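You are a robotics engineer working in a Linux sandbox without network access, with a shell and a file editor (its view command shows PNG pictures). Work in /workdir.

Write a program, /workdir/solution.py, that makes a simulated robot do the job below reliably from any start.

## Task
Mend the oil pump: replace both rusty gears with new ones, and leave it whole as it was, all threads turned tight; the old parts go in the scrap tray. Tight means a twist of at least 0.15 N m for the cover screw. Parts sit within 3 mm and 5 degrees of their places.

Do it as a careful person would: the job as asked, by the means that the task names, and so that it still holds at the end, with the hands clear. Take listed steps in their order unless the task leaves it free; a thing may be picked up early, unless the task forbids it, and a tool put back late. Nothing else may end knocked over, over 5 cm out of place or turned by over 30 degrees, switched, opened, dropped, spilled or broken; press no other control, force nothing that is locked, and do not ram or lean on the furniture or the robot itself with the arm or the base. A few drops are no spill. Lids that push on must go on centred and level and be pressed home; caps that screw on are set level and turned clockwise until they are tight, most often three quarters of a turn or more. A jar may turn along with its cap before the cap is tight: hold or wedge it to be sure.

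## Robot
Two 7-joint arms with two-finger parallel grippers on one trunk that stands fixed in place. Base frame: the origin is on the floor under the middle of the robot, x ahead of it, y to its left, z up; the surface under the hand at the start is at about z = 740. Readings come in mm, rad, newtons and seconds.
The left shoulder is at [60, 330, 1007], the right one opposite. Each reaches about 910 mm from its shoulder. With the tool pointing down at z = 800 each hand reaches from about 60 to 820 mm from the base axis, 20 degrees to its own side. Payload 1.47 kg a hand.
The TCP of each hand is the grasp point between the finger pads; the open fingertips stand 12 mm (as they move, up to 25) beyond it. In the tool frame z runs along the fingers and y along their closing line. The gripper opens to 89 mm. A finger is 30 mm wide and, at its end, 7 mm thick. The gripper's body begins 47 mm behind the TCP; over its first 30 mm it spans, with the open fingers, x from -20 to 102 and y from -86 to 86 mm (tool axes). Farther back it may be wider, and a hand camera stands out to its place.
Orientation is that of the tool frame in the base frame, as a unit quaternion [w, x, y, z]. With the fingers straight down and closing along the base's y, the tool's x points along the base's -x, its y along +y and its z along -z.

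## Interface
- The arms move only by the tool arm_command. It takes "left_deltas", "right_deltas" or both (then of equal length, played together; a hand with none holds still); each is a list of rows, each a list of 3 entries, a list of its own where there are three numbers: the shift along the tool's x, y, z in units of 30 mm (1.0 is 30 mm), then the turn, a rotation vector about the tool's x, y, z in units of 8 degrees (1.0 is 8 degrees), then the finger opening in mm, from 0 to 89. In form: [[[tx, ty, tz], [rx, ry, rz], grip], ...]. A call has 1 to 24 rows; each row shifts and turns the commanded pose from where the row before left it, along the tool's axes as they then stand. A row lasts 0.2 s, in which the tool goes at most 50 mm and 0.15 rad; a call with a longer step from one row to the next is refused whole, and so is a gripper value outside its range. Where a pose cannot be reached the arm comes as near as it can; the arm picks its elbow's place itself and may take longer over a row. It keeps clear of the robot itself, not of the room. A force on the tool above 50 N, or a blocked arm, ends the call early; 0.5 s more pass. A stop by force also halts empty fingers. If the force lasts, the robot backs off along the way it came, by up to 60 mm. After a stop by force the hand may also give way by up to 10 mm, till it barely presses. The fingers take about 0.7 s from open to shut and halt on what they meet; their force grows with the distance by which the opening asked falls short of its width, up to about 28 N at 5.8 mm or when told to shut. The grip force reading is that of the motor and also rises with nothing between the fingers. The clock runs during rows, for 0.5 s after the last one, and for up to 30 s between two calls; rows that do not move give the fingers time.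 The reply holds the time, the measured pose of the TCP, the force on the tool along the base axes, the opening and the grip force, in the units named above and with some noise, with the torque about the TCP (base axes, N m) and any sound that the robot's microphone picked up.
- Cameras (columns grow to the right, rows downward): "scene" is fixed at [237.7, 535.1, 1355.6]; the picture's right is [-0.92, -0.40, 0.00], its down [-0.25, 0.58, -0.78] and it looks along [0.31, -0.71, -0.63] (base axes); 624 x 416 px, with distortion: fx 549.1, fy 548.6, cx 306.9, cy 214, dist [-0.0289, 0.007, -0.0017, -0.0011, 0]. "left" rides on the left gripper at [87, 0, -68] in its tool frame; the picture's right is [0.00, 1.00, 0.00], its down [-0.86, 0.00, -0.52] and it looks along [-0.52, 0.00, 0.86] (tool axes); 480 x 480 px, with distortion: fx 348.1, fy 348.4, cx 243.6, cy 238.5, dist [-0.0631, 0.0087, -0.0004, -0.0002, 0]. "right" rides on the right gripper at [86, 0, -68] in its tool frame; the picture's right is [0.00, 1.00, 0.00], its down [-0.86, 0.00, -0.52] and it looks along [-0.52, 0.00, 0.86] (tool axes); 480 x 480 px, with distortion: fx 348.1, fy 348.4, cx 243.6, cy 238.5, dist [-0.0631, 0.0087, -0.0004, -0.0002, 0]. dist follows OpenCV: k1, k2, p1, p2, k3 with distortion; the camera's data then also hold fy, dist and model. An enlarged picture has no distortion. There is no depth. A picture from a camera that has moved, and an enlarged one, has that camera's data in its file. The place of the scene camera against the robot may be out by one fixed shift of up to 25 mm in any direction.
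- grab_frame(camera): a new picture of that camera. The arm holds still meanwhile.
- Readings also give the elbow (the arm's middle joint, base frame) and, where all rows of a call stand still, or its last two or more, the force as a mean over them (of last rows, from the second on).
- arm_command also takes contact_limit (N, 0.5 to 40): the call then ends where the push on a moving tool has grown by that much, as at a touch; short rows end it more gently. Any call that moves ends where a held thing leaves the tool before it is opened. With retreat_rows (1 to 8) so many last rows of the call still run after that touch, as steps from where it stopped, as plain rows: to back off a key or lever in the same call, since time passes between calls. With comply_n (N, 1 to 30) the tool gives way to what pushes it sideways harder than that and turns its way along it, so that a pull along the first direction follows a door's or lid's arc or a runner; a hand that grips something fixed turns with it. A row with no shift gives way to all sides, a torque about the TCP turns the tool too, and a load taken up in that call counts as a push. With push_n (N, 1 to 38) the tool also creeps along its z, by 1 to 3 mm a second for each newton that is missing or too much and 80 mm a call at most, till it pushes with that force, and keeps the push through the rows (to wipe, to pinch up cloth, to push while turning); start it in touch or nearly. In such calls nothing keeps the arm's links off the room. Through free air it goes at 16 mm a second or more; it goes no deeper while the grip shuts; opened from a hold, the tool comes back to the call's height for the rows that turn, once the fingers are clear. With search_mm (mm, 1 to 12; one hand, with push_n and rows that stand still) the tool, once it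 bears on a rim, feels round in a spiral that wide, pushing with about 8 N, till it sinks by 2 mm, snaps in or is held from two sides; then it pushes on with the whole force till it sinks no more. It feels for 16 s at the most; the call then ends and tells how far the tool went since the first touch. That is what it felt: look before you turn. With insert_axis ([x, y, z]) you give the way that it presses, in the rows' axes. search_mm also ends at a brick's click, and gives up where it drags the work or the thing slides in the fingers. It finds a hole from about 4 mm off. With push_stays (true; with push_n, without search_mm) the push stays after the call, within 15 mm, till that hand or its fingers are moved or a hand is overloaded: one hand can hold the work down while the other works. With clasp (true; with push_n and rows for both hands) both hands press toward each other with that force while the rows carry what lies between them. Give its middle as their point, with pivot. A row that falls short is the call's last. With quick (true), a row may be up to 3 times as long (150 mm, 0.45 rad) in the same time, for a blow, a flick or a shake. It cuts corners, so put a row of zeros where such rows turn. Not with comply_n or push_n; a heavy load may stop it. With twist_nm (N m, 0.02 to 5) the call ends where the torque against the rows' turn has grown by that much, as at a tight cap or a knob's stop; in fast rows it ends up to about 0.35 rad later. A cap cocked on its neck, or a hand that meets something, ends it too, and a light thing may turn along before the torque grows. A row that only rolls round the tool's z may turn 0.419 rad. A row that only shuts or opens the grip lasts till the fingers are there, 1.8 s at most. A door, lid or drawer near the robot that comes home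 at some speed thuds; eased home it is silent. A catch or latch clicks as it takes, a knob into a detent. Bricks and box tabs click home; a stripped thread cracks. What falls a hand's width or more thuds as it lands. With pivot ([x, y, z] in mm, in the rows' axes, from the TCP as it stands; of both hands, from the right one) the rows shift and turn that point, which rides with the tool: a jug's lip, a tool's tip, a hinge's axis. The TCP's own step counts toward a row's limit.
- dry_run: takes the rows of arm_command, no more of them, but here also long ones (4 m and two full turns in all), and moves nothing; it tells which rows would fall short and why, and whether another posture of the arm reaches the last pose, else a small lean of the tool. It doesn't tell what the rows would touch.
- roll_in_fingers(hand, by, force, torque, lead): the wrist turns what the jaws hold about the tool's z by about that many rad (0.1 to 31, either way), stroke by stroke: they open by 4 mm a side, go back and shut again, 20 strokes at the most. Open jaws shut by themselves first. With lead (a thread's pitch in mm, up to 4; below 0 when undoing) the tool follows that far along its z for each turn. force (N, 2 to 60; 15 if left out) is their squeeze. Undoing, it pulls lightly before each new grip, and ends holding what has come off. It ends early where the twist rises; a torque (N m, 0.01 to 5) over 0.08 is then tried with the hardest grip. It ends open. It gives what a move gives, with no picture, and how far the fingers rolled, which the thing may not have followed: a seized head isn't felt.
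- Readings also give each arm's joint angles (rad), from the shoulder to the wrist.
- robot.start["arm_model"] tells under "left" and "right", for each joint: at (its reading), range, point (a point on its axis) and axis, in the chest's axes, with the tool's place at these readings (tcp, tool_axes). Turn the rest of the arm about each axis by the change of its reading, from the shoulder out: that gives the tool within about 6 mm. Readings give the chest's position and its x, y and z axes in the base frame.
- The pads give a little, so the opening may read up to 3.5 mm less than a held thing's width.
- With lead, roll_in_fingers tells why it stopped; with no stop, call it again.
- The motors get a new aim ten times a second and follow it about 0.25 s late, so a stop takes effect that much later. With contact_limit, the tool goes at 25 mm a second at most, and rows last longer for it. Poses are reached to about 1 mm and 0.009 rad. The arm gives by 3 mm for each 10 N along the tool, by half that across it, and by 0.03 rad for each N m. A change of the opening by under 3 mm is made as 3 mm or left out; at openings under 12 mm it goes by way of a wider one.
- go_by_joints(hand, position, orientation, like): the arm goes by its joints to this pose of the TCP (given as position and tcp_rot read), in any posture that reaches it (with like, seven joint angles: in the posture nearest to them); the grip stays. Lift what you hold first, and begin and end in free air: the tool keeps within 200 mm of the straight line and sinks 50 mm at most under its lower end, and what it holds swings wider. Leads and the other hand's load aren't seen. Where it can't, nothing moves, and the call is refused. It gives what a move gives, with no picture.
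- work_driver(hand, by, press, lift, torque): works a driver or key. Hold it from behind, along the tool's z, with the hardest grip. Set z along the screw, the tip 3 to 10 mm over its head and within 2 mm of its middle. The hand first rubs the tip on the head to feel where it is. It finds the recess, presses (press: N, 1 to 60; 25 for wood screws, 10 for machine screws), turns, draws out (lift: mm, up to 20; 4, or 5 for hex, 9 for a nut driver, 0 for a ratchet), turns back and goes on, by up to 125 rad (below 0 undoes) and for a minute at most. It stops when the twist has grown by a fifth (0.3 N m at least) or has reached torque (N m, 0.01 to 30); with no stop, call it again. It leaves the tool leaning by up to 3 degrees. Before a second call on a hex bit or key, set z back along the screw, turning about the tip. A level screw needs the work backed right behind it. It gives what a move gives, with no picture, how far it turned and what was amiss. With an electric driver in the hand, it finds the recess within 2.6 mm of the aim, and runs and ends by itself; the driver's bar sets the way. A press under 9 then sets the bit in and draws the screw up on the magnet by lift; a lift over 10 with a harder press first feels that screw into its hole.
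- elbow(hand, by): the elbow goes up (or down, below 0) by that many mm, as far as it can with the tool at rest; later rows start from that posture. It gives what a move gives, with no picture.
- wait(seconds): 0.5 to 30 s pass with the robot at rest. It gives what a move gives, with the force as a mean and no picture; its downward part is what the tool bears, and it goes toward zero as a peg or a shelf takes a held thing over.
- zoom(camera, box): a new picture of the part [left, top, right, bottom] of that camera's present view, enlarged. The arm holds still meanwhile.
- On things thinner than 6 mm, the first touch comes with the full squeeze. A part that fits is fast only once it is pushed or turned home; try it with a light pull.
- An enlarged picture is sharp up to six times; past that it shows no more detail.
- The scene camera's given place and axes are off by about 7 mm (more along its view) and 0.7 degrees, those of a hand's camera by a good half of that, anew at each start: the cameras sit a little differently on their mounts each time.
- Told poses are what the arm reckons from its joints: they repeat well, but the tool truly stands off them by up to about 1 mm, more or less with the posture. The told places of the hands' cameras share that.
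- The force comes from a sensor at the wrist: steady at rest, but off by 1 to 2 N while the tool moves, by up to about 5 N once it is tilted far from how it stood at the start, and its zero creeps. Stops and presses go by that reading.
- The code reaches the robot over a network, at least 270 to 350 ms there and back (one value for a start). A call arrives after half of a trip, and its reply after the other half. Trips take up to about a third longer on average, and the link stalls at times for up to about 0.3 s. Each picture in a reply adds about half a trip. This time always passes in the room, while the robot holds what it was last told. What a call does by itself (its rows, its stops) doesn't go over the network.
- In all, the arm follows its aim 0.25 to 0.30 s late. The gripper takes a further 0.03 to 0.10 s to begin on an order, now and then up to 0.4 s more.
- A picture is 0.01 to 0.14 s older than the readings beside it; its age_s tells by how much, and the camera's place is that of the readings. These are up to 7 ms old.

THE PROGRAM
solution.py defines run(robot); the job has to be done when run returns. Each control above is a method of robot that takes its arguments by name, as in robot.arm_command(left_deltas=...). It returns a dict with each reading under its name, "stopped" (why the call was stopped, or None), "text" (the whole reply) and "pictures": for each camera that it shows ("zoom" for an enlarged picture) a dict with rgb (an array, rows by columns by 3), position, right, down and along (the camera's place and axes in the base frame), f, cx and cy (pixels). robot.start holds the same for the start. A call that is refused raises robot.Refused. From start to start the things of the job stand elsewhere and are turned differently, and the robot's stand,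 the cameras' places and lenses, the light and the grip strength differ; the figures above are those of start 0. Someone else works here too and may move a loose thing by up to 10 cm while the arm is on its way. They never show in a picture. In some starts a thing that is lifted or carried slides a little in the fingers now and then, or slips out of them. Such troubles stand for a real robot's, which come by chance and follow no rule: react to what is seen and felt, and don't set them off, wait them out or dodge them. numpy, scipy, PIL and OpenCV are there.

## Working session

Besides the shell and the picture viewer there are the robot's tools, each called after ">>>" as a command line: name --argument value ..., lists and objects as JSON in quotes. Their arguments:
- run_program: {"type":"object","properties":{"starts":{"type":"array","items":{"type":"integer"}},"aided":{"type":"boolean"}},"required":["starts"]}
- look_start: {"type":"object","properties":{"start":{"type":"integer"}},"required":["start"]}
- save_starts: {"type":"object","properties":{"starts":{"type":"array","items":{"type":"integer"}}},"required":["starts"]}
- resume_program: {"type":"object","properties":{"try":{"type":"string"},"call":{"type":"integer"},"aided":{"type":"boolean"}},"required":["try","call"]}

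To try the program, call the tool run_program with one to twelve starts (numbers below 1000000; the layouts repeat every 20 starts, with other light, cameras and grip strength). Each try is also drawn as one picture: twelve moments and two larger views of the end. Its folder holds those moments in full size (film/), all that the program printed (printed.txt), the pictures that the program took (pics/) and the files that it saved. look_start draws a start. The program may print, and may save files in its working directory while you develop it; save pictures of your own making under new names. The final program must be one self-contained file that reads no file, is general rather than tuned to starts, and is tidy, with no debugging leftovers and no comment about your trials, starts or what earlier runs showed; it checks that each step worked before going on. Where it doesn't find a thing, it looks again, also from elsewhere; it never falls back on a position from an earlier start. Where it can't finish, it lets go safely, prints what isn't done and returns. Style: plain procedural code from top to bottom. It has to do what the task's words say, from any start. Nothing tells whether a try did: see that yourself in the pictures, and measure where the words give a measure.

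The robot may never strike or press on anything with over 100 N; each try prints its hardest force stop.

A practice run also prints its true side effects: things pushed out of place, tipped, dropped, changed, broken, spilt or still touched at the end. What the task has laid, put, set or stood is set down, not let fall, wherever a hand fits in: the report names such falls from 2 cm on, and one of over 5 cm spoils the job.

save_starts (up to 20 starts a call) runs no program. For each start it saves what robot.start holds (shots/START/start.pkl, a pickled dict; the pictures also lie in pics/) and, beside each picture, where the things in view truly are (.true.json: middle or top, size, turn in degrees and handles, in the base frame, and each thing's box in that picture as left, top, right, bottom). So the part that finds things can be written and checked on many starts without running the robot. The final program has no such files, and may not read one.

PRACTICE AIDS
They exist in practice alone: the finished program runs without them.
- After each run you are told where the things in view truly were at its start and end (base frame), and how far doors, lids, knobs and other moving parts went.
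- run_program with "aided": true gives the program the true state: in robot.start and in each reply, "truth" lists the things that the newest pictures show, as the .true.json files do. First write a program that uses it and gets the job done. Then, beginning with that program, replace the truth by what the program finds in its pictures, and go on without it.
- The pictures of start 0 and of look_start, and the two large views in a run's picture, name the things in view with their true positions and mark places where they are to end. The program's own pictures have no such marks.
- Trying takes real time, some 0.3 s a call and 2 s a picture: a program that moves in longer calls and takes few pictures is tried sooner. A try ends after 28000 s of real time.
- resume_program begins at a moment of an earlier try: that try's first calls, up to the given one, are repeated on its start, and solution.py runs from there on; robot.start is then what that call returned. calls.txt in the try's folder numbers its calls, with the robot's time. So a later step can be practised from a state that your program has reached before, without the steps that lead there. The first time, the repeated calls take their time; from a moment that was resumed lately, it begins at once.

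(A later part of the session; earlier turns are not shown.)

```bash
cd /workdir && wc -l src/*.py && cat src/e_motion.py
```

```text
  161 src/a_geometry.py
  152 src/b_seeing.py
   78 src/c_models.py
   94 src/d_finding.py
  261 src/e_motion.py
  333 src/f_handling.py
  381 src/g_job.py
 1460 total


# ---------------------------------------------------------------- the robot

SHOULDERS = {'left': np.array([60.0, 330.0, 1007.0]), 'right': np.array([60.0, -330.0, 1007.0])}
OUTWARD = {'left': 1, 'right': -1}
HANDS = tuple(SHOULDERS)
DOWN = np.diag([-1.0, 1.0, -1.0])

state = {}    # the robot, its latest reply, the hand in use and what that hand holds
things = {}   # name: pose, for all that is known and not in the hand
fitted = {}   # name: pose in the pump's frame, for the parts that sit in the pump


class Mishap(Exception):
    """A step did not come out as it should; the message says what was seen or felt."""


def kind_of(name):
    return 'gear' if name.startswith(('old gear', 'new gear')) else name


def call(control, **arguments):
    reply = getattr(state['robot'], control)(**arguments)
    if 'time_s' in reply:
        state.update(reply=reply, at_rest=control == 'wait')
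    return reply


def reading(name, hand=None):
    return np.array(state['reply'][f"{hand or state['hand']}_{name}"], float)


def tool(hand=None):
    return reading('position', hand), Rotation.from_quat(np.roll(reading('tcp_rot', hand), -1)).as_matrix()


def come_to_rest():
    if not state['at_rest']:
        call('wait', seconds=0.5)


def hand_pose(position, yaw, pitch=0):
    """A tool that points down; a pitch above zero lifts the side with the camera."""
    return np.array(position, float), turn('z', yaw) @ turn('y', pitch) @ DOWN


def rolled_pose(hand, position, roll):
    """The same with the yaw counted from the arm's own direction."""
    return hand_pose(position, heading(position - SHOULDERS[hand]) + roll)


def arm_state(hand, pose):
    """The reach that the arm has to spare at this pose, and the wrist's roll, which cannot pass 0 or 360."""
    x, y, z = local(pose, SHOULDERS[hand]) + [0, 0, 247]
    return 638 - np.hypot(np.hypot(x, y) - 76, z), heading([x, y]) % 360


def wrist_bend(hand, pose):
    """About how far the tool is bent from the forearm; at zero the wrist flips over and loses much of its reach."""
    x, y, z = local(pose, SHOULDERS[hand]) + [0, 0, 247]
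    span = np.hypot(np.hypot(x, y) - 76, z)
    inner = np.arccos(np.clip((351 ** 2 + span ** 2 - 298 ** 2) / (2 * 351 * span), -1, 1))
    return 77 + np.degrees(np.arcsin(z / span) - inner)


def within_reach(hand, pose, spare=4):
    """The pose, drawn level toward the shoulder as far as needed."""
    inward = at_height(SHOULDERS[hand] - pose[0], 0)
    for _ in range(6):
        pose = pose[0] + max(0, spare - arm_state(hand, pose)[0]) * inward / length(inward), pose[1]
    return pose


def reaching(point, hands=HANDS):
    """The hands that can work straight down on this point."""
    return [hand for hand in hands if arm_state(hand, hand_pose(at_height(point, TABLE + 150), 0))[0] > 4]


def stance(pose, roll):
    """Six numbers that a move can blend: the position, the yaw as the wrist counts it, and the lean."""
    quaternion = Rotation.from_matrix(pose[1] @ DOWN).as_quat()
    yaw = 2 * heading([quaternion[3], quaternion[2]])
    about = heading(pose[0] - SHOULDERS[state['hand']]) + roll
    return np.r_[pose[0], about + wrap(yaw - about), spin_of(turn('z', -yaw) @ pose[1] @ DOWN)[:2]]


def stances(goal):
    """The stance of the hand in use, now and at the goal."""
    roll = 180 + OUTWARD[state['hand']] * np.degrees(reading('joint angles')[6])
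    return stance(tool(), roll), stance(goal, arm_state(state['hand'], goal)[1])


def line(start, end, step=40):
    """The poses of the rows from one stance to another."""
    change = end - start
    count = max(1, int(np.ceil(max(length(change[:3]) / step, (abs(change[3]) + length(change[4:])) / 8.2))))
    blends = [start + change * (i + 1) / count for i in range(count)]
    return [(blend[:3], turn('z', blend[3]) @ spin([*blend[4:], 0]) @ DOWN) for blend in blends]


def row(shift=(0, 0, 0), rotation=(0, 0, 0), opening=None):
    return [[float(mm) / 30 for mm in shift], [float(degrees) / 8 for degrees in rotation],
            float(state['opening'] if opening is None else opening)]


def rows_through(poses):
    steps = [relative(a, b) for a, b in zip([tool()] + poses, poses)]
    return [row(shift, spin_of(rotation)) for shift, rotation in steps]


def play(rows, **limits):
    """Runs rows on the hand in use; gives the reason if they were stopped."""
    for first in range(0, len(rows), 24):
        stopped = call('arm_command', **{state['hand'] + '_deltas': rows[first:first + 24]}, **limits)['stopped']
        if state['held'] and (reading('width') < state['width'] - 6 or 'left the tool' in (stopped or '')):
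            name, state['held'] = state['held'], None
            things[name] = compose(tool(), state['hold'])
            state['astray'].add(name)
            raise Mishap(f'the {name} has left the fingers')
        if stopped:
            return stopped
    return None


def move(goal, step=40, **limits):
    """Goes straight to the goal; gives the reason if it was stopped."""
    start, end = stances(goal)
    end[3] = start[3] + wrap(end[3] - start[3])
    return play(rows_through(line(start, end, step)), **limits)


def set_opening(opening):
    state['opening'] = opening
    play([row()])


def moving_bulks(pose, opening):
    bulks = [(hand_bulk(int(opening)), pose)]
    return bulks + [(BULKS[kind_of(state['held'])], compose(pose, state['hold']))] if state['held'] else bulks


def room(bulks, ignore=()):
    """The least distance from these bodies to the known things."""
    return min([gap(bulk, (BULKS[kind_of(name)], pose)) for bulk in bulks for name, pose in things.items()
                if name not in ignore], default=np.inf)


def lowest(bulks):
    return min(corners_of(*bulk)[:, 2].min() for bulk in bulks)


def raise_elbow():
    """Rolling the wrist lets the elbow drift aside, which brings the shoulder near its limit."""
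    if abs(reading('joint angles')[2]) > 0.5:
        call('elbow', hand=state['hand'], by=250)


def travel(goal, opening=None):
    """Goes up, over and down to the goal at the lowest clear height; empty fingers take the opening on the way."""
    hand = state['hand']
    raise_elbow()
    start, end = stances(goal)
    widths = [state['width']] if state['held'] else {state['opening'], opening or state['opening']}
    for height in np.arange(min(start[2], end[2]), 1120, 12):
        corners = [start] + [np.r_[ends[:2], max(ends[2], height), ends[3:]] for ends in (start, end)] + [end]
        rise, over, fall = ([within_reach(hand, pose, 2) for pose in line(a, b)] for a, b in zip(corners, corners[1:]))
        sweep = (moving_bulks(pose, width) for pose in line(corners[1], corners[2], 25) + rise[-1:] for width in widths)
        if all(lowest(bulks) > TABLE + 12 and room(bulks) > 16 for bulks in sweep):
            break
    rise = rise + rise[-1:] if corners[1][2] > start[2] + 1 else []
    fall = over[-1:] + fall if corners[2][2] > end[2] + 1 else []
    rows = rows_through(rise + over + fall)
    if opening is not None:
        state['opening'] = opening
        rows[len(rise):] = [[shift, rotation, float(opening)] for shift, rotation, _ in rows[len(rise):]]
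    stopped = play(rows)
    shift, rotation = relative(tool(), goal)
    if stopped or length(shift) > 8 or length(spin_of(rotation)) > 4:
        state['failed'].append(goal)
        raise Mishap(f'the {hand} hand did not get to its goal ({stopped or "it fell short"})')
    raise_elbow()


def park():
    outward = OUTWARD[state['hand']]
    travel(hand_pose([280, 400 * outward, 1080], 50 * outward), 60)


def use(hand):
    """One hand works at a time while the other waits aside."""
    if hand != state['hand']:
        park()
        state.update(hand=hand, opening=60)


def ease(hand, pose, opening, ignore=()):
    """How comfortable this pose is for the hand, by room, reach and turning; None where it will not do."""
    spare, roll = arm_state(hand, pose)
    spare = min(spare, arm_state(hand, raised(pose, 55))[0])
    bulks, lean = moving_bulks(pose, opening), 180 - tilt_of(pose)
    if spare < 3 or not 20 < roll < 340 or wrist_bend(hand, pose) < 10 or lowest(bulks[:1]) < TABLE + lean / 10:
        return None
    if any(length(pose[0][:2] - failed[0][:2]) < 15 and length(spin_of(pose[1].T @ failed[1])) < 12 for failed in state['failed']):
        return None
    free = room(bulks, ignore)
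    if free < 2:
        return None
    effort = abs(roll - arm_state(hand, tool(hand))[1]) / 90 + lean / 8 + 3 * (hand != state['hand'])
    return min(free, 18) + min(spare, 30) / 5 - effort


def easiest(hands, poses, opening, ignore=()):
    """The best pair of hand and pose, or None."""
    scored = [(ease(hand, pose, opening, ignore), hand, pose) for hand in hands for pose in poses]
    best = max((entry for entry in scored if entry[0] is not None), key=lambda entry: entry[0], default=None)
    return best and best[1:]


# ---------------------------------------------------------------- looking

def axes_of(data):
    return Rotation.from_matrix(np.array([data['right'], data['down'], data['along']], float).T).as_matrix()


def lens_of(data):
    return dict(focal=np.array([data['f'], data.get('fy', data['f'])]), centre=np.array([data['cx'], data['cy']]),
                dist=data.get('dist', np.zeros(5)), frame=len(data['rgb']))


def picture_from(hand, data):
    """A hand camera's picture with its corrected place, and with the fingers left out."""
    mount = state['mounts'][hand]
    pose = reading('position', hand), axes_of(data) @ mount[1].T
    image = data['rgb'].astype(np.float32) / 160
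    picture = dict(lens_of(data), image=image, tool=pose, camera=compose(pose, mount),
                   open=np.pad(np.ones(image.shape[:2], np.float32)[2:-2, 2:-2], 2))
    fingers = [placed(pose, solid) for solid in hand_solids(reading('width', hand))[:6]]
    return without(corrected(picture, state['corrections'][hand]), fingers, 2)


def look(points=None):
    """A picture by the hand in use, enlarged round the points if there are any."""
    hand = state['hand']
    come_to_rest()
    if points is None:
        return picture_from(hand, call('grab_frame', camera=hand)['pictures'][hand])
    view = dict(state['lenses'][hand], camera=compose(tool(), state['mounts'][hand]))
    pixels, frame = to_pixels(corrected(view, state['corrections'][hand]), points), view['frame']
    half = int(np.clip(np.ptp(pixels, axis=0).max() / 2 + 8, frame / 12, frame / 2))
    x, y = (int(np.clip(middle, half, frame - half)) for middle in (pixels.min(0) + pixels.max(0)) / 2)
    return picture_from(hand, call('zoom', camera=hand, box=[x - half, y - half, x + half, y + half])['pictures']['zoom'])


def around(point, radius):
    return point + radius * np.vstack([np.eye(3), -np.eye(3)])


def apart_from(picture, names, margin=3):
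    """The picture with these things left out."""
    return without(picture, [placed(things[name], solid) for name in names for solid in BULKS[kind_of(name)]['solids']], margin)
```

```bash
cd /workdir && cat src/f_handling.py
```

```text
# ---------------------------------------------------------------- keeping track of things

def pump_point(x, z):
    return placed(things['pump'], [x, 0, z])


def place_pump(pose):
    things['pump'] = pose
    things.update({name: compose(pose, seat) for name, seat in fitted.items()})


def past_load(picture):
    """The picture with what the hand holds left out."""
    if not state['held']:
        return picture
    kind, pose = kind_of(state['held']), compose(picture['tool'], state['hold'])
    return without(picture, [placed(pose, solid) for solid in BULKS[kind]['solids']], 4)


def measure_pump(picture):
    """The arm's own errors change with its posture, so the pump is measured anew before each fine move."""
    body = PUMP_COVERED if 'cover' in fitted else PUMP_PLATED if 'plate' in fitted else PUMP_OPEN
    known = at_height(things['pump'][0], TABLE), things['pump'][1]
    share, pose = match(body, [known], [past_load(picture)], 5, 1, (3, 3, 1, 0.3))
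    if share < 0.3:
        raise Mishap('the pump does not look as it should')
    place_pump(pose)


def measure_hold(*pictures):
    """Measures how the held thing sits in the fingers; it may have slid."""
    kind, hold = kind_of(state['held']), state['hold']

    def slid(numbers):
        return hold[0] + numbers[:3], spin(numbers[3:]) @ hold[1]

    def arrange(numbers):
        return compose(pictures[0]['tool'], slid(numbers)), pictures

    spreads = (2, 0.7, 5, 0.5, 2, 5 if kind == 'gear' else 1)
    near = [(0, 0), (-1.5, 0), (1.5, 0), (0, -3), (0, 3), (0, 6), (0, 9)]
    far = [(x, z) for x in range(-12, 13, 4) for z in (-4, 0, 4, 8, 12)]
    results = []
    for shifts in (near, far):
        results += [fit(BODIES[kind], arrange, spreads, (2.5, 1.5, 0.8, 0.5), np.array([x, 0, z, 0, 0, 0.0])) for x, z in shifts]
        numbers, share = max(results, key=lambda result: result[1] - length(result[0][:3]) / 200)
        if share > 0.6:
            break
    if share > 0.3:
        state['hold'] = slid(numbers)


def measure_loose(name, picture):
    """Checks that a loose thing still is where it was seen, and measures its place exactly."""
    kind, known = kind_of(name), things[name]
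    step, spreads = (0.8, (3, 3, 6, 1.5, 2, 2)) if kind == 'gear' else (1, (3, 3, 3, 1.5))
    share, pose = match(BODIES[kind], [nudged(known, [0, 0, yaw]) for yaw in (0, -4, 4)], [past_load(picture)], 7, step, spreads)
    if share < 0.45:
        state['astray'].add(name)
        raise Mishap(f'the {name} is no longer where it was')
    things[name] = nudged(known, [*(pose[0] - known[0])[:2], spin_of(pose[1] @ known[1].T)[2]])


def go_over(point, height):
    """Yields twice, with the hand over the point and its camera on two different sides."""
    hands = reaching(point) or [max(HANDS, key=lambda hand: arm_state(hand, hand_pose(point, 0))[0])]
    use(state['hand'] if state['hand'] in hands or state['held'] else hands[0])
    hand = state['hand']
    near_end = 1 if arm_state(hand, tool())[1] < 180 else -1
    for roll in (35, 110):
        pose = rolled_pose(hand, at_height(point, TABLE + height), near_end * roll)
        travel(within_reach(hand, pose, 12), None if state['held'] else 80)
        yield


def inspect_gear(name, point):
    """Looks closely at a place; notes how the gear rests there, if it does."""
    pictures = [look(around(at_height(point, TABLE + 22), 40)) for _ in go_over(point, 132)]
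    share, pose = match_gear(pictures, at_height(point, TABLE), 16)
    if share > 0.45:
        things[name] = raised(pose, TABLE - corners_of(GEAR, pose)[:, 2].min())
    return share > 0.45


def match_key(pictures):
    """Notes the key if it stands in its block."""
    block = things['key block'][0]
    poses = [flat_pose(*block[:2], TABLE + KEY_DEPTH, yaw) for yaw in range(-180, 0, 8)]
    share, pose = match(KEY, poses, pictures, 8, 1.5)
    if share > 0.35:
        things['key'] = at_height(pose[0], TABLE + KEY_DEPTH), pose[1]
    return share > 0.35


def seek(name):
    """Looks round for a thing that was moved or has slipped away, each time from another place."""
    names = [name] if name != 'key' else ['key', 'key block']
    last = things[names[-1]]
    centre = last[0] + [(0, 0, 0), (-90, 0, 0), (0, 120, 0), (0, -120, 0)][state['searches'] % 4]
    state['searches'] += 1
    others = [other for other in things if other not in names and other not in state['astray']]
    pictures = [apart_from(past_load(look()), others) for _ in go_over(centre, 290)]
    if kind_of(name) == 'gear':
        points = likely_places(pictures, metal_cue, ground(at_height(centre, TABLE + 22), 150, 2), 18, 3)
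        found = any(inspect_gear(name, point) for point in points)
    else:
        period = 90 if names[-1] == 'key block' else 180
        poses = [flat_pose(*centre[:2], TABLE, yaw_of(last) + yaw) for yaw in range(-period // 2, period // 2, 5)]
        share, pose = match(BODIES[names[-1]], poses, pictures, 140, 2)
        found = share > 0.45
        if found:
            things[names[-1]] = at_height(pose[0], TABLE), pose[1]
            found = name != 'key' or match_key(pictures)
    if not found:
        raise Mishap(f'the {name} is not to be seen')
    state['astray'].discard(name)
    state['searches'] = 0


# ---------------------------------------------------------------- taking and putting

def upright_grips(name):
    """The grips by which a thing can be fitted, as groups of (opening, width, tool poses), best group first."""
    kind, pose = kind_of(name), things[name]
    if kind == 'gear':
        yaws = yaw_of(things['pump']) + np.array([0, 180]) if name in fitted else range(0, 360, 15)
        poses = [hand_pose(placed(pose, [0, 0, 36]), yaw) for yaw in yaws]
        return [(28, 12, poses)] if tilt_of(pose) < 12 else []
    if kind == 'key':
        return [(40, 16, [hand_pose(placed(pose, [0, 0, 69.5]), yaw_of(pose) + half) for half in (0, 180)])]
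    height = 26 if kind == 'cover' else 23.4 + 0.6 * state['tries'] if name in fitted else 23
    return [(opening, 54, [hand_pose(placed(pose, [x, 0, height]), yaw_of(pose) + half) for x in shifts for half in (0, 180)])
            for opening, shifts in ((70, [0]), (62, [0]), (62, [-14, 14]))]


def pitches_for(axis, tilts):
    """The pitches of the tool that bring an axis, given in the tool's frame, to one of these tilts."""
    x, _, z = DOWN @ axis
    pitches = {round(wrap(side * tilt - heading([z, x])), 1) for tilt in tilts for side in SIDES}
    return [pitch for pitch in pitches if -27 < pitch < 52]


def body_grips(name):
    """Grips across a gear's teeth; in the first groups the wrist can then tip it to its next rest."""
    pose = things[name]
    tilt, middle = tilt_of(pose), placed(pose, [0, 0, -2.5])
    next_rest = max([rest for rest in GEAR_RESTS if rest < tilt - 15], default=0)

    def grips(opening, width, yaws, tipping):
        rotations = [hand_pose(middle, heading(pose[1][:, 2]) + yaw, pitch)[1] for yaw in yaws for pitch in range(-24, 49, 8)]
        return opening, width, [(middle + rotation @ [shift, 0, 7 - fingertip(width)], rotation)
                                for rotation in rotations for shift in ((0,) if opening > 50 else (0, -6, 6))
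                                if not tipping or pitches_for(rotation.T @ pose[1][:, 2], [next_rest])]

    if not 15 < tilt < 165:
        return [grips(opening, 35, range(0, 360, 20), True) for opening in (56, 46)]
    groups = [grips(56, 35, (0, 180), True), grips(46, 35, (0, 180), True), grips(46, 35, (0, 180), False),
              grips(56, 35, (-20, 20, 160, 200), False)]
    return groups + [grips(62, 51, (-90, 90), False)] if abs(tilt - 90) < 15 else groups


def choose_grip(name, hands, groups):
    """The hand, tool pose, opening and width from the first group that has room, or None."""
    for opening, width, poses in groups:
        choice = easiest(hands, poses, opening, (name, 'pump') if name in fitted else (name,))
        if choice:
            return *choice, opening, width
    return None


def take(name, choice):
    """Looks again from just above, grips, and lifts while feeling for resistance."""
    if not choice:
        raise Mishap(f'no hand has room to take the {name}')
    hand, grip, opening, width = choice
    use(hand)
    planned = things[name]
    outline = corners_of(BULKS[kind_of(name)], planned)
    hover = max(30, outline[:, 2].max() + 10 - lowest(moving_bulks(grip, opening)))
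    travel(raised(grip, hover), opening)
    if name in fitted:
        measure_pump(look(around(pump_point(0, HOUSING_TOP), 60)))
    else:
        measure_loose(name, look(outline))
    grip = compose(things[name], relative(planned, grip))
    if length((grip[0] - tool()[0])[:2]) > 1.5:
        move(raised(grip, hover))
        come_to_rest()
    trouble = None
    if move(grip, 5, contact_limit=4) and tool()[0][2] > grip[0][2] + 2.5:
        trouble = 'the fingers met something on the way down'
    else:
        set_opening(0)
        gripped, hold = reading('width'), relative(tool(), things[name])
        if abs(gripped - width) > 5:
            trouble = f'the fingers shut to {gripped:.0f} mm'
        elif move(raised(tool(), 36), contact_limit=10) or reading('width') < gripped - 6:
            trouble = 'it did not come up'
            move(grip, 3, contact_limit=4)
    if trouble:
        set_opening(opening)
        move(raised(tool(), hover))
        if name not in fitted:
            state['astray'].add(name)
            state['failed'].append(grip)
        raise Mishap(f'could not take the {name}: {trouble}')
    state.update(held=name, hold=(hold[0] * [1, 0, 1], hold[1]), width=gripped, release=opening)
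    del things[name]
    fitted.pop(name, None)


def holding_at(pose):
    """The tool pose that puts the held thing at this pose."""
    return compose(pose, inverse(state['hold']))


def let_go():
    name, state['held'] = state['held'], None
    things[name] = compose(tool(), state['hold'])
    set_opening(state['release'])


def standing_at(point, rotation):
    """The pose with this rotation of the tool in which the held thing rests on the point."""
    thing = point, rotation @ state['hold'][1]
    return holding_at(raised(thing, point[2] - corners_of(BODIES[kind_of(state['held'])], thing)[:, 2].min()))


def rest_on(goal):
    """Lowers the held thing until it is felt to stand, and only then lets go."""
    move(raised(goal, 9))
    touched = move(raised(goal, -6), 2.5, contact_limit=3)
    if not touched or tool()[0][2] > goal[0][2] + 7:
        move(raised(goal, 40))
        state['failed'].append(raised(goal, 1))
        raise Mishap(f"the {state['held']} did not come to rest at the height of its place")
    let_go()


def free_spots(hands):
    """Bare places of the bench round the pump that the hand in use and one of these can reach, roomiest first."""
    spots = things['pump'][0] + box(range(-175, 80, 18), range(-234, 250, 18), [3])
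    spots = np.array([spot for spot in spots if reaching(spot, hands) and reaching(spot, [state['hand']])])
    space = np.min([distances(BULKS[kind_of(name)], pose, spots) for name, pose in things.items()], axis=0)
    stretch = np.min([np.linalg.norm((spots - SHOULDERS[hand])[:, :2], axis=1) for hand in hands], axis=0)
    score = space.clip(0, 100) - 0.2 * (stretch - 600).clip(0) - 0.08 * np.linalg.norm(spots - tool()[0], axis=1)
    return [at_height(spot, TABLE) for spot in spots[np.argsort(-score)[:14]]]


def set_down(hands):
    """Puts the held thing on a free spot within reach of these hands, a gear as upright as the wrist allows."""
    name, spots = state['held'], free_spots(hands)
    axis = state['hold'][1][:, 2]
    rests = GEAR_RESTS if kind_of(name) == 'gear' else (0,)
    options = [pitches_for(axis, [rest]) for rest in rests] if abs(axis[1]) < 0.7 else [[0]]
    for pitches in options:
        poses = [raised(standing_at(spot, hand_pose(spot, yaw, pitch)[1]), 1)
                 for spot in spots for yaw in range(0, 360, 30) for pitch in pitches]
        choice = easiest([state['hand']], poses, state['release'])
        if choice:
            break
    else:
        raise Mishap(f'there is no room to set the {name} down')
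    spot = at_height(compose(choice[1], state['hold'])[0], TABLE)
    travel(raised(choice[1], 30))
    measure_hold(look(corners_of(BODIES[kind_of(name)], compose(tool(), state['hold']))))
    rest_on(standing_at(spot, choice[1][1]))
    if kind_of(name) != 'gear':
        things[name] = flat_pose(*things[name][0][:2], TABLE, yaw_of(things[name]))
    elif not inspect_gear(name, spot):
        state['astray'].add(name)
        raise Mishap(f'the {name} did not stay where it was put')


def empty_hand():
    if state['held'] == 'key':
        stow_key()
    elif state['held']:
        set_down([state['hand']])


def stand(name, hands):
    """Regrasps a thing until it rests upright where one of these hands can take it; gives that grip."""
    if state['held'] != name:
        empty_hand()
    for _ in range(6):
        if state['held'] != name:
            choice = choose_grip(name, hands, upright_grips(name))
            if choice:
                return choice
            loose_gear = kind_of(name) == 'gear' and name not in fitted
            take(name, choose_grip(name, HANDS, upright_grips(name) + (body_grips(name) if loose_gear else [])))
        set_down(hands)
    raise Mishap(f'the {name} will not stand upright')


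def fetch(name, hands):
    """Ends with the thing held upright in one of these hands."""
    by_teeth = kind_of(name) == 'gear' and state['width'] > 20
    if state['held'] != name or state['hand'] not in hands or by_teeth:
        take(name, stand(name, hands))


def roll_rows(degrees, step=24):
    """Rows that turn the tool anticlockwise, seen from above."""
    count = int(np.ceil(abs(degrees) / step))
    return [row(rotation=(0, 0, -degrees / count)) for _ in range(count)]


def wriggle_rows(depth, twist):
    """Rows that go down while twisting to and fro, which eases a part past its chamfer."""
    down = [row((0, 0, depth / 2))]
    return roll_rows(twist) + roll_rows(-2 * twist) + down + roll_rows(2 * twist) + roll_rows(-twist) + down


def press_home(goal, slack, force, twist):
    """Lowers the tool until it bears; where the held thing has landed on a rim, wriggles it, then tries close by."""
    def lower(target):
        move(raised(target, goal[0][2] - 8 - target[0][2]), 2.5, contact_limit=force)
        return tool()[0][2] < goal[0][2] + slack

    for shift in [(0, 0), *circle(1 + 0.4 * (state['tries'] % 3), corners=6)]:
        target = nudged(raised(goal, tool()[0][2] - goal[0][2] + (4 if any(shift) else -3)), shift)
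        move(target)
        if lower(target):
            return
        play([row((0, 0, 2))] + wriggle_rows(1.6, twist) + [row((0, 0, -3))])
        if lower(tool()):
            return
    move(raised(tool(), 30), 10)
    raise Mishap(f"the {state['held']} does not go in")
```

```bash
cd /workdir && cat src/g_job.py
```

```text
# ---------------------------------------------------------------- the job

OLD_GEARS = {-1: 'old gear 1', 1: 'old gear 2'}
NEW_GEARS = {-1: 'new gear 1', 1: 'new gear 2'}
SEATS = {'plate': flat_pose(0, 0, HOUSING_TOP, 0), 'cover': flat_pose(0, 0, PLATE_TOP, 0)}
STROKE, TIGHT = 240, 0.3


def begin(robot):
    start = robot.start
    things.clear()
    fitted.clear()
    state.update(robot=robot, reply=start, at_rest=True, hand='left', opening=89, held=None, width=0, astray=set(), searches=0,
                 corrections={hand: np.zeros(6) for hand in HANDS}, overview=[])
    state['mounts'] = {hand: relative(tool(hand), (start['pictures'][hand]['position'], axes_of(start['pictures'][hand])))
                       for hand in HANDS}
    state['lenses'] = {hand: lens_of(start['pictures'][hand]) for hand in HANDS}
    state['first looks'] = [picture_from(hand, start['pictures'][hand]) for hand in HANDS]


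def find_pump():
    pictures = state['first looks']
    if state['tries']:
        use(HANDS[state['tries'] % 2])
        outward = OUTWARD[state['hand']]
        travel(rolled_pose(state['hand'], np.array([330 + 30 * state['tries'], 40 * state['tries'] * outward, 1090]), 30 * outward), 89)
        pictures = [look()]
    share, pose = discover('pump', pictures, (500, 0))
    if share < 0.33:
        raise Mishap('the pump is not to be seen')
    fitted.update(SEATS)
    fitted.update({name: flat_pose(side * SEAT_SPAN, 0, GEAR_SEAT, 0) for side, name in OLD_GEARS.items()})
    place_pump((at_height(pose[0], TABLE), pose[1]))
    state['worker'] = max(HANDS, key=lambda hand: arm_state(hand, hand_pose(pose[0], 0))[0])
    if not state['tries']:
        state.update(hand=state['worker'], opening=89)


def calibrate(worker):
    """Measures how a hand's camera really sits, from views of the pump with the wrist rolled differently."""
    hand = state['worker'] if worker else next(hand for hand in HANDS if hand != state['worker'])
    use(hand)
    state['corrections'][hand] = np.zeros(6)
    middle, pictures = pump_point(0, 50), []
    for back, height, roll, half in ((40, 240, 50, 95), (0, 165, 290, 110), (0, 165, 170, 110), (0, 165, 50, 110)):
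        pose = rolled_pose(hand, at_height(middle, TABLE + height + 12 * state['tries']) - [back, 0, 0], roll * OUTWARD[hand])
        travel(within_reach(hand, pose, 18), 89)
        pictures.append(look(around(middle, half)))
    share, correction, pose = camera_error(PUMP_SHUT, things['pump'], pictures)
    if share < 0.5:
        raise Mishap(f'the views of the pump by the {hand} camera do not agree')
    state['corrections'][hand] = correction
    place_pump(pose)
    view_bench()


def view_bench():
    """Two pictures from high up of the side of the bench that lies before the hand in use."""
    hand = state['hand']
    aside = (130 if hand == 'left' else -200) * (1, 0.3, 1.6)[state['tries'] // 2 % 3]
    for back in (0, 150):
        pose = rolled_pose(hand, at_height(things['pump'][0] + [-back, aside, 0], TABLE + 350), 25 * OUTWARD[hand])
        travel(within_reach(hand, pose, 25), 89)
        state['overview'].append(look())


def find_things():
    if state['tries']:
        use(HANDS[state['tries'] % 2])
        view_bench()
    for name in ('tray', 'gear block', 'key block', 'leaflet'):
        if name not in things:
            pictures = [apart_from(picture, things) for picture in state['overview']]
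            share, pose = discover(name, pictures, things['pump'][0] - [120, 0, 0])
            if share > 0.42:
                things[name] = at_height(pose[0], TABLE), pose[1]
    if 'key block' in things and 'key' not in things:
        match_key(showing(state['overview'], things['key block'][0] + 85 * UP))
    needed = ('tray', 'key') + ('gear block', 'leaflet') * (state['tries'] < 2)
    missing = [name for name in needed if name not in things]
    if missing:
        raise Mishap(f"the {' and the '.join(missing)} cannot be seen")


def find_new_gear(name):
    if state['tries']:
        use(HANDS[state['tries'] % 2])
        view_bench()
    pictures = [apart_from(picture, things, 4) for picture in state['overview'][-4:]]
    grid = ground(things['pump'][0] + [-40, -60, 22], 260 + 25 * state['tries'], 2)
    for point in likely_places(pictures, metal_cue, grid, 18, 3):
        if inspect_gear(name, point):
            return
    raise Mishap(f'the {name} is not to be seen')


def stand_new_gear(name):
    stand(name, [state['worker']])


def socket_turn(top, picture):
    """The direction of the corners of a screw's socket, from the dark and light round its far rim."""
    ring = np.c_[circle(3.1, corners=120), np.full(120, -0.6)]
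    shade = np.log(sample(picture['image'], to_pixels(picture, top + ring[:, None]))[:, 0].mean(1) + 0.02)
    away = at_height(top - picture['camera'][0], 0)
    weights = (ring @ away / length(away) + 1).clip(0)
    darkness = ndimage.uniform_filter1d(shade, 20, mode='wrap') - shade
    return np.degrees(np.angle(weights * darkness @ (ring[:, 0] + 1j * ring[:, 1]) ** 6)) / 6


def sight_screw(side, roll):
    """Measures the key and a screw from just above; gives how far the screw is out and the tool's pose with the key in it."""
    if state['held'] == 'key' and (length(state['hold'][0][:2]) > 2.5 or not 60 < state['hold'][0][2] < 82):
        stow_key()
    fetch('key', [state['worker']])
    home = pump_point(side * SCREW_SPAN, HEAD_TOP)
    rotation = rolled_pose(state['hand'], home, roll)[1]
    travel((home + 29 * UP - rotation @ state['hold'][0], rotation))
    whole = look(np.vstack([around(home, 35), corners_of(KEY, compose(tool(), state['hold']))]))
    close = look(around(home + 14 * UP, 20))
    measure_hold(whole, close)
    measure_pump(whole)
    home = pump_point(side * SCREW_SPAN, HEAD_TOP)
    share, head = max((settle(HEAD, flat_pose(*home + rise * UP, 0), [past_load(close)], (1.5, 1, 0.6, 0.4), (0.15, 0.15, 1, 5))
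                       for rise in range(0, 15, 2)), key=lambda result: result[0])
    if share < 0.5:
        raise Mishap('the head of the screw is not to be seen')
    rotation = turn('z', wrap(socket_turn(head[0], close) - heading(rotation @ state['hold'][1][:, 0]), 60)) @ rotation
    return head[0][2] - home[2], (head[0] - SOCKET_DEPTH * UP - rotation @ state['hold'][0], rotation)


def twist_felt():
    """The torque with which the screw resists a clockwise turn."""
    return float(reading('wrist_torque')[2]) - state['torque zero']


def set_key_in(goal):
    """Aims a little toward the shoulder, since the arm gives outward when it presses."""
    state['torque zero'] = float(reading('wrist_torque')[2])
    inward = SHOULDERS[state['hand']][:2] - goal[0][:2]
    press_home(nudged(goal, 0.3 * inward / length(inward)), 1.8, 8, 8)
    state['seat'] = tool()[0][2]


def unwind():
    """Turns the tool until the key is slack in the socket."""
    for _ in range(8):
        if abs(twist_felt()) > 0.06:
            play(roll_rows(1.5 * np.sign(twist_felt()) + 22 * twist_felt()))


def next_bite(stroke):
    """After a stroke, draws the key out, turns it back and sets it in again; tells whether it went to the due depth."""
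    unwind()
    shortfall = 0.3 * (4 - reading('ft_force')[2])
    play([row((0, 0, -10)), row()] + roll_rows(-stroke) + [row(), row(), row((0, 0, 4)), row((0, 0, 3.6 + shortfall))]
         + wriggle_rows(2.4, 10))
    state['seat'] += PITCH * stroke / 360
    return tool()[0][2] < state['seat'] + 1.5


def draw_key_out():
    """A key that sticks in the socket is worked loose, not torn out."""
    height = tool()[0][2] + 15
    for _ in range(8):
        unwind()
        if not move(raised(tool(), height - tool()[0][2]), contact_limit=12):
            return
        if reading('ft_force')[2] < -5:
            play([row((0, 0, 2))] + roll_rows(6) + roll_rows(-6))
    raise Mishap('the key sticks in the screw')


def undo_screw(side):
    """Turns a screw out and leaves it standing in the cover.

    A screw that has only just caught in its thread will not turn back, so the last stroke begins with a short turn inward."""
    turned_through = False
    for _ in range(10):
        rise, goal = sight_screw(side, 75)
        if turned_through and rise > THREAD_LENGTH - 1.3:
            return
        set_key_in(goal)
        degrees = 60 * round((THREAD_LENGTH - rise) / PITCH * 6 - 1)
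        strokes = [min(STROKE, degrees - done) for done in range(0, degrees, STROKE)]
        turned_through = (all(not play(roll_rows(stroke), twist_nm=0.5) and next_bite(stroke) for stroke in strokes)
                          and not play(roll_rows(-30) + [row()]) and not play(roll_rows(30 + STROKE), twist_nm=0.5))
        draw_key_out()
    raise Mishap('the screw does not come out')


def snug():
    """Turns on in small steps; tells whether the twist got high enough before the wrist's end."""
    for _ in range(30):
        if twist_felt() < TIGHT and arm_state(state['hand'], tool())[1] > 15:
            play(roll_rows(-3 - 20 * (TIGHT - twist_felt())))
    return twist_felt() >= TIGHT


def tighten_screw(side):
    """Runs a screw in until its twist is well above the least asked, and sees that its head is down."""
    tight = False
    for _ in range(8):
        rise, goal = sight_screw(side, 300)
        if tight and rise > 2:
            undo_screw(side)
            raise Mishap('the screw binds before it is home')
        if tight:
            return
        set_key_in(goal)
        for _ in range(13):
            if play(roll_rows(-STROKE, 12), twist_nm=0.12) or twist_felt() > 0.12:
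                tight = snug()
                break
            if not next_bite(-STROKE):
                break
        draw_key_out()
    raise Mishap('the screw does not go down')


def stow_key():
    fetch('key', [state['worker']])

    def goal():
        return holding_at(flat_pose(*things['key block'][0][:2], TABLE + KEY_DEPTH, state['key yaw']))

    travel(raised(goal(), 50))
    picture = look(np.vstack([corners_of(KEY_BLOCK, things['key block']), corners_of(KEY, compose(tool(), state['hold']))]))
    measure_hold(picture)
    measure_loose('key block', picture)
    press_home(goal(), 7, 4, 5)
    let_go()
    things['key'] = flat_pose(*things['key block'][0][:2], TABLE + KEY_DEPTH, state['key yaw'])


def take_key():
    state['key yaw'] = yaw_of(things['key'])
    fetch('key', [state['worker']])


def lay_aside(name):
    fetch(name, [state['worker']])
    set_down([state['worker']])


def take_cover_off():
    if state['tries'] in (2, 4) and 'cover' in fitted:
        for side in SIDES:
            undo_screw(side)
    lay_aside('cover')


def seated_gear(picture, side):
    """The share of edges met, and the pose in the pump's frame, of the gear in one of the seats."""
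    poses = [compose(things['pump'], flat_pose(side * SEAT_SPAN, 0, GEAR_SEAT, yaw)) for yaw in range(0, 36, 4)]
    share, pose = match(GEAR_SEATED, poses, [picture], 1, 0.5, (0.5, 0.5, 5, 3))
    return share, relative(things['pump'], pose)


def note_old_gears():
    """Looks how the old gears mesh, so that the new ones can be set the same way."""
    yaw = yaw_of(things['pump'])
    travel(easiest([state['hand']], [hand_pose(pump_point(0, 130), yaw + half) for half in (0, 180)], 40)[1], 40)
    picture = look(around(pump_point(0, HOUSING_TOP), 55))
    measure_pump(picture)
    share, pose = seated_gear(picture, -1)
    if share < 0.3:
        raise Mishap('the old gears are not to be seen')
    state['mesh'] = yaw_of(pose)


def scrap(name):
    fetch(name, reaching(things['tray'][0]) or HANDS)

    def goal():
        spots = [placed(things['tray'], [x, y, 4]) for x, y in mirrored((25, 18))]
        poses = [standing_at(spot, hand_pose(spot, yaw)[1]) for spot in spots for yaw in range(0, 360, 30)]
        choice = easiest([state['hand']], poses, state['release'], ['tray'])
        if not choice:
            raise Mishap('there is no room in the tray')
        return choice[1]

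    planned, tray = goal(), things['tray']
    travel(raised(planned, 45))
    picture = look()
    measure_hold(picture)
    measure_loose('tray', picture)
    spot = placed(things['tray'], at_height(local(tray, compose(planned, state['hold'])[0]), 4))
    rest_on(standing_at(spot, planned[1]))


def put_in(name, seats, hover):
    """Sets the held part into the pump at the handiest of these seats and checks that it sits."""
    def goal(seat):
        return holding_at(compose(things['pump'], seat))

    roll = arm_state(state['hand'], tool())[1]
    seat = min(seats, key=lambda seat: abs(wrap(yaw_of(goal(seat)) - yaw_of(things['pump']), 180))
               + abs(arm_state(state['hand'], goal(seat))[1] - roll) / 100)
    travel(raised(goal(seat), hover))
    picture = look(around(pump_point(0, HOUSING_TOP + 15), 62))
    measure_hold(picture)
    measure_pump(picture)
    press_home(goal(seat), 3.5, 8, 8 if kind_of(name) == 'gear' else 2)
    let_go()
    fitted[name] = seat
    move(raised(tool(), 45), 20)
    picture = look(around(pump_point(0, HOUSING_TOP + 10), 58))
    measure_pump(picture)
    body = GEAR_SEATED if kind_of(name) == 'gear' else BODIES[name]
    share, pose = settle(body, things[name], [picture], (4, 2.5, 1.5, 0.8, 0.5), (0.7, 0.7, 5, 3, 1, 1))
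    fitted[name] = relative(things['pump'], pose)
    if share < 0.3 or length(pose[0] - things[name][0]) > 2.5 or tilt_of(pose) > 4:
        raise Mishap(f'the {name} does not sit as it should')


def fit_gear(side):
    fetch(NEW_GEARS[side], reaching(pump_point(side * SEAT_SPAN, 0)))
    phase = state['mesh'] if side < 0 else 18 - yaw_of(fitted[NEW_GEARS[-1]])
    put_in(NEW_GEARS[side], [flat_pose(side * SEAT_SPAN, 0, GEAR_SEAT, phase + 36 * tooth) for tooth in range(10)], 42)


def fit_lid(name):
    fetch(name, [state['worker']])
    put_in(name, [SEATS[name]], 30)


def attempt(step, *arguments):
    """Runs a step until it has worked; before each try it finds whatever has gone astray."""
    state['failed'] = []
    for tries in range(7):
        state['tries'] = tries
        try:
            for name in sorted(state['astray']):
                seek(name)
            step(*arguments)
            return True
        except (Mishap, state['robot'].Refused) as mishap:
            print(f'Setback: {mishap}.')
    return False


def clear_hands():
    empty_hand()
    park()


def run(robot):
    begin(robot)
    steps = [('find the pump', find_pump),
             ("check the helping hand's camera", calibrate, False),
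             ("check the working hand's camera", calibrate, True),
             ('find the tray and the key', find_things)]
    for name in NEW_GEARS.values():
        steps += [(f'find {name}', find_new_gear, name)]
    for name in NEW_GEARS.values():
        steps += [(f'stand {name} upright', stand_new_gear, name)]
    steps += [('take the key', take_key),
              ('undo the first screw', undo_screw, -1),
              ('undo the second screw', undo_screw, 1),
              ('put the key back', stow_key),
              ('take the cover off', take_cover_off),
              ('take the wear plate off', lay_aside, 'plate'),
              ('look at the old gears', note_old_gears),
              ('put the first old gear in the tray', scrap, OLD_GEARS[-1]),
              ('put the second old gear in the tray', scrap, OLD_GEARS[1]),
              ('fit the first new gear', fit_gear, -1),
              ('fit the second new gear', fit_gear, 1),
              ('fit the wear plate', fit_lid, 'plate'),
              ('fit the cover', fit_lid, 'cover'),
              ('take the key again', take_key),
              ('tighten the first screw', tighten_screw, -1),
              ('tighten the second screw', tighten_screw, 1),
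              ('put the key away', stow_key)]
    while steps and attempt(*steps[0][1:]):
        steps.pop(0)
    state['astray'].clear()
    attempt(clear_hands)
    print('Not done: ' + '; '.join(step[0] for step in steps) + '.' if steps else 'The pump is mended.')
```

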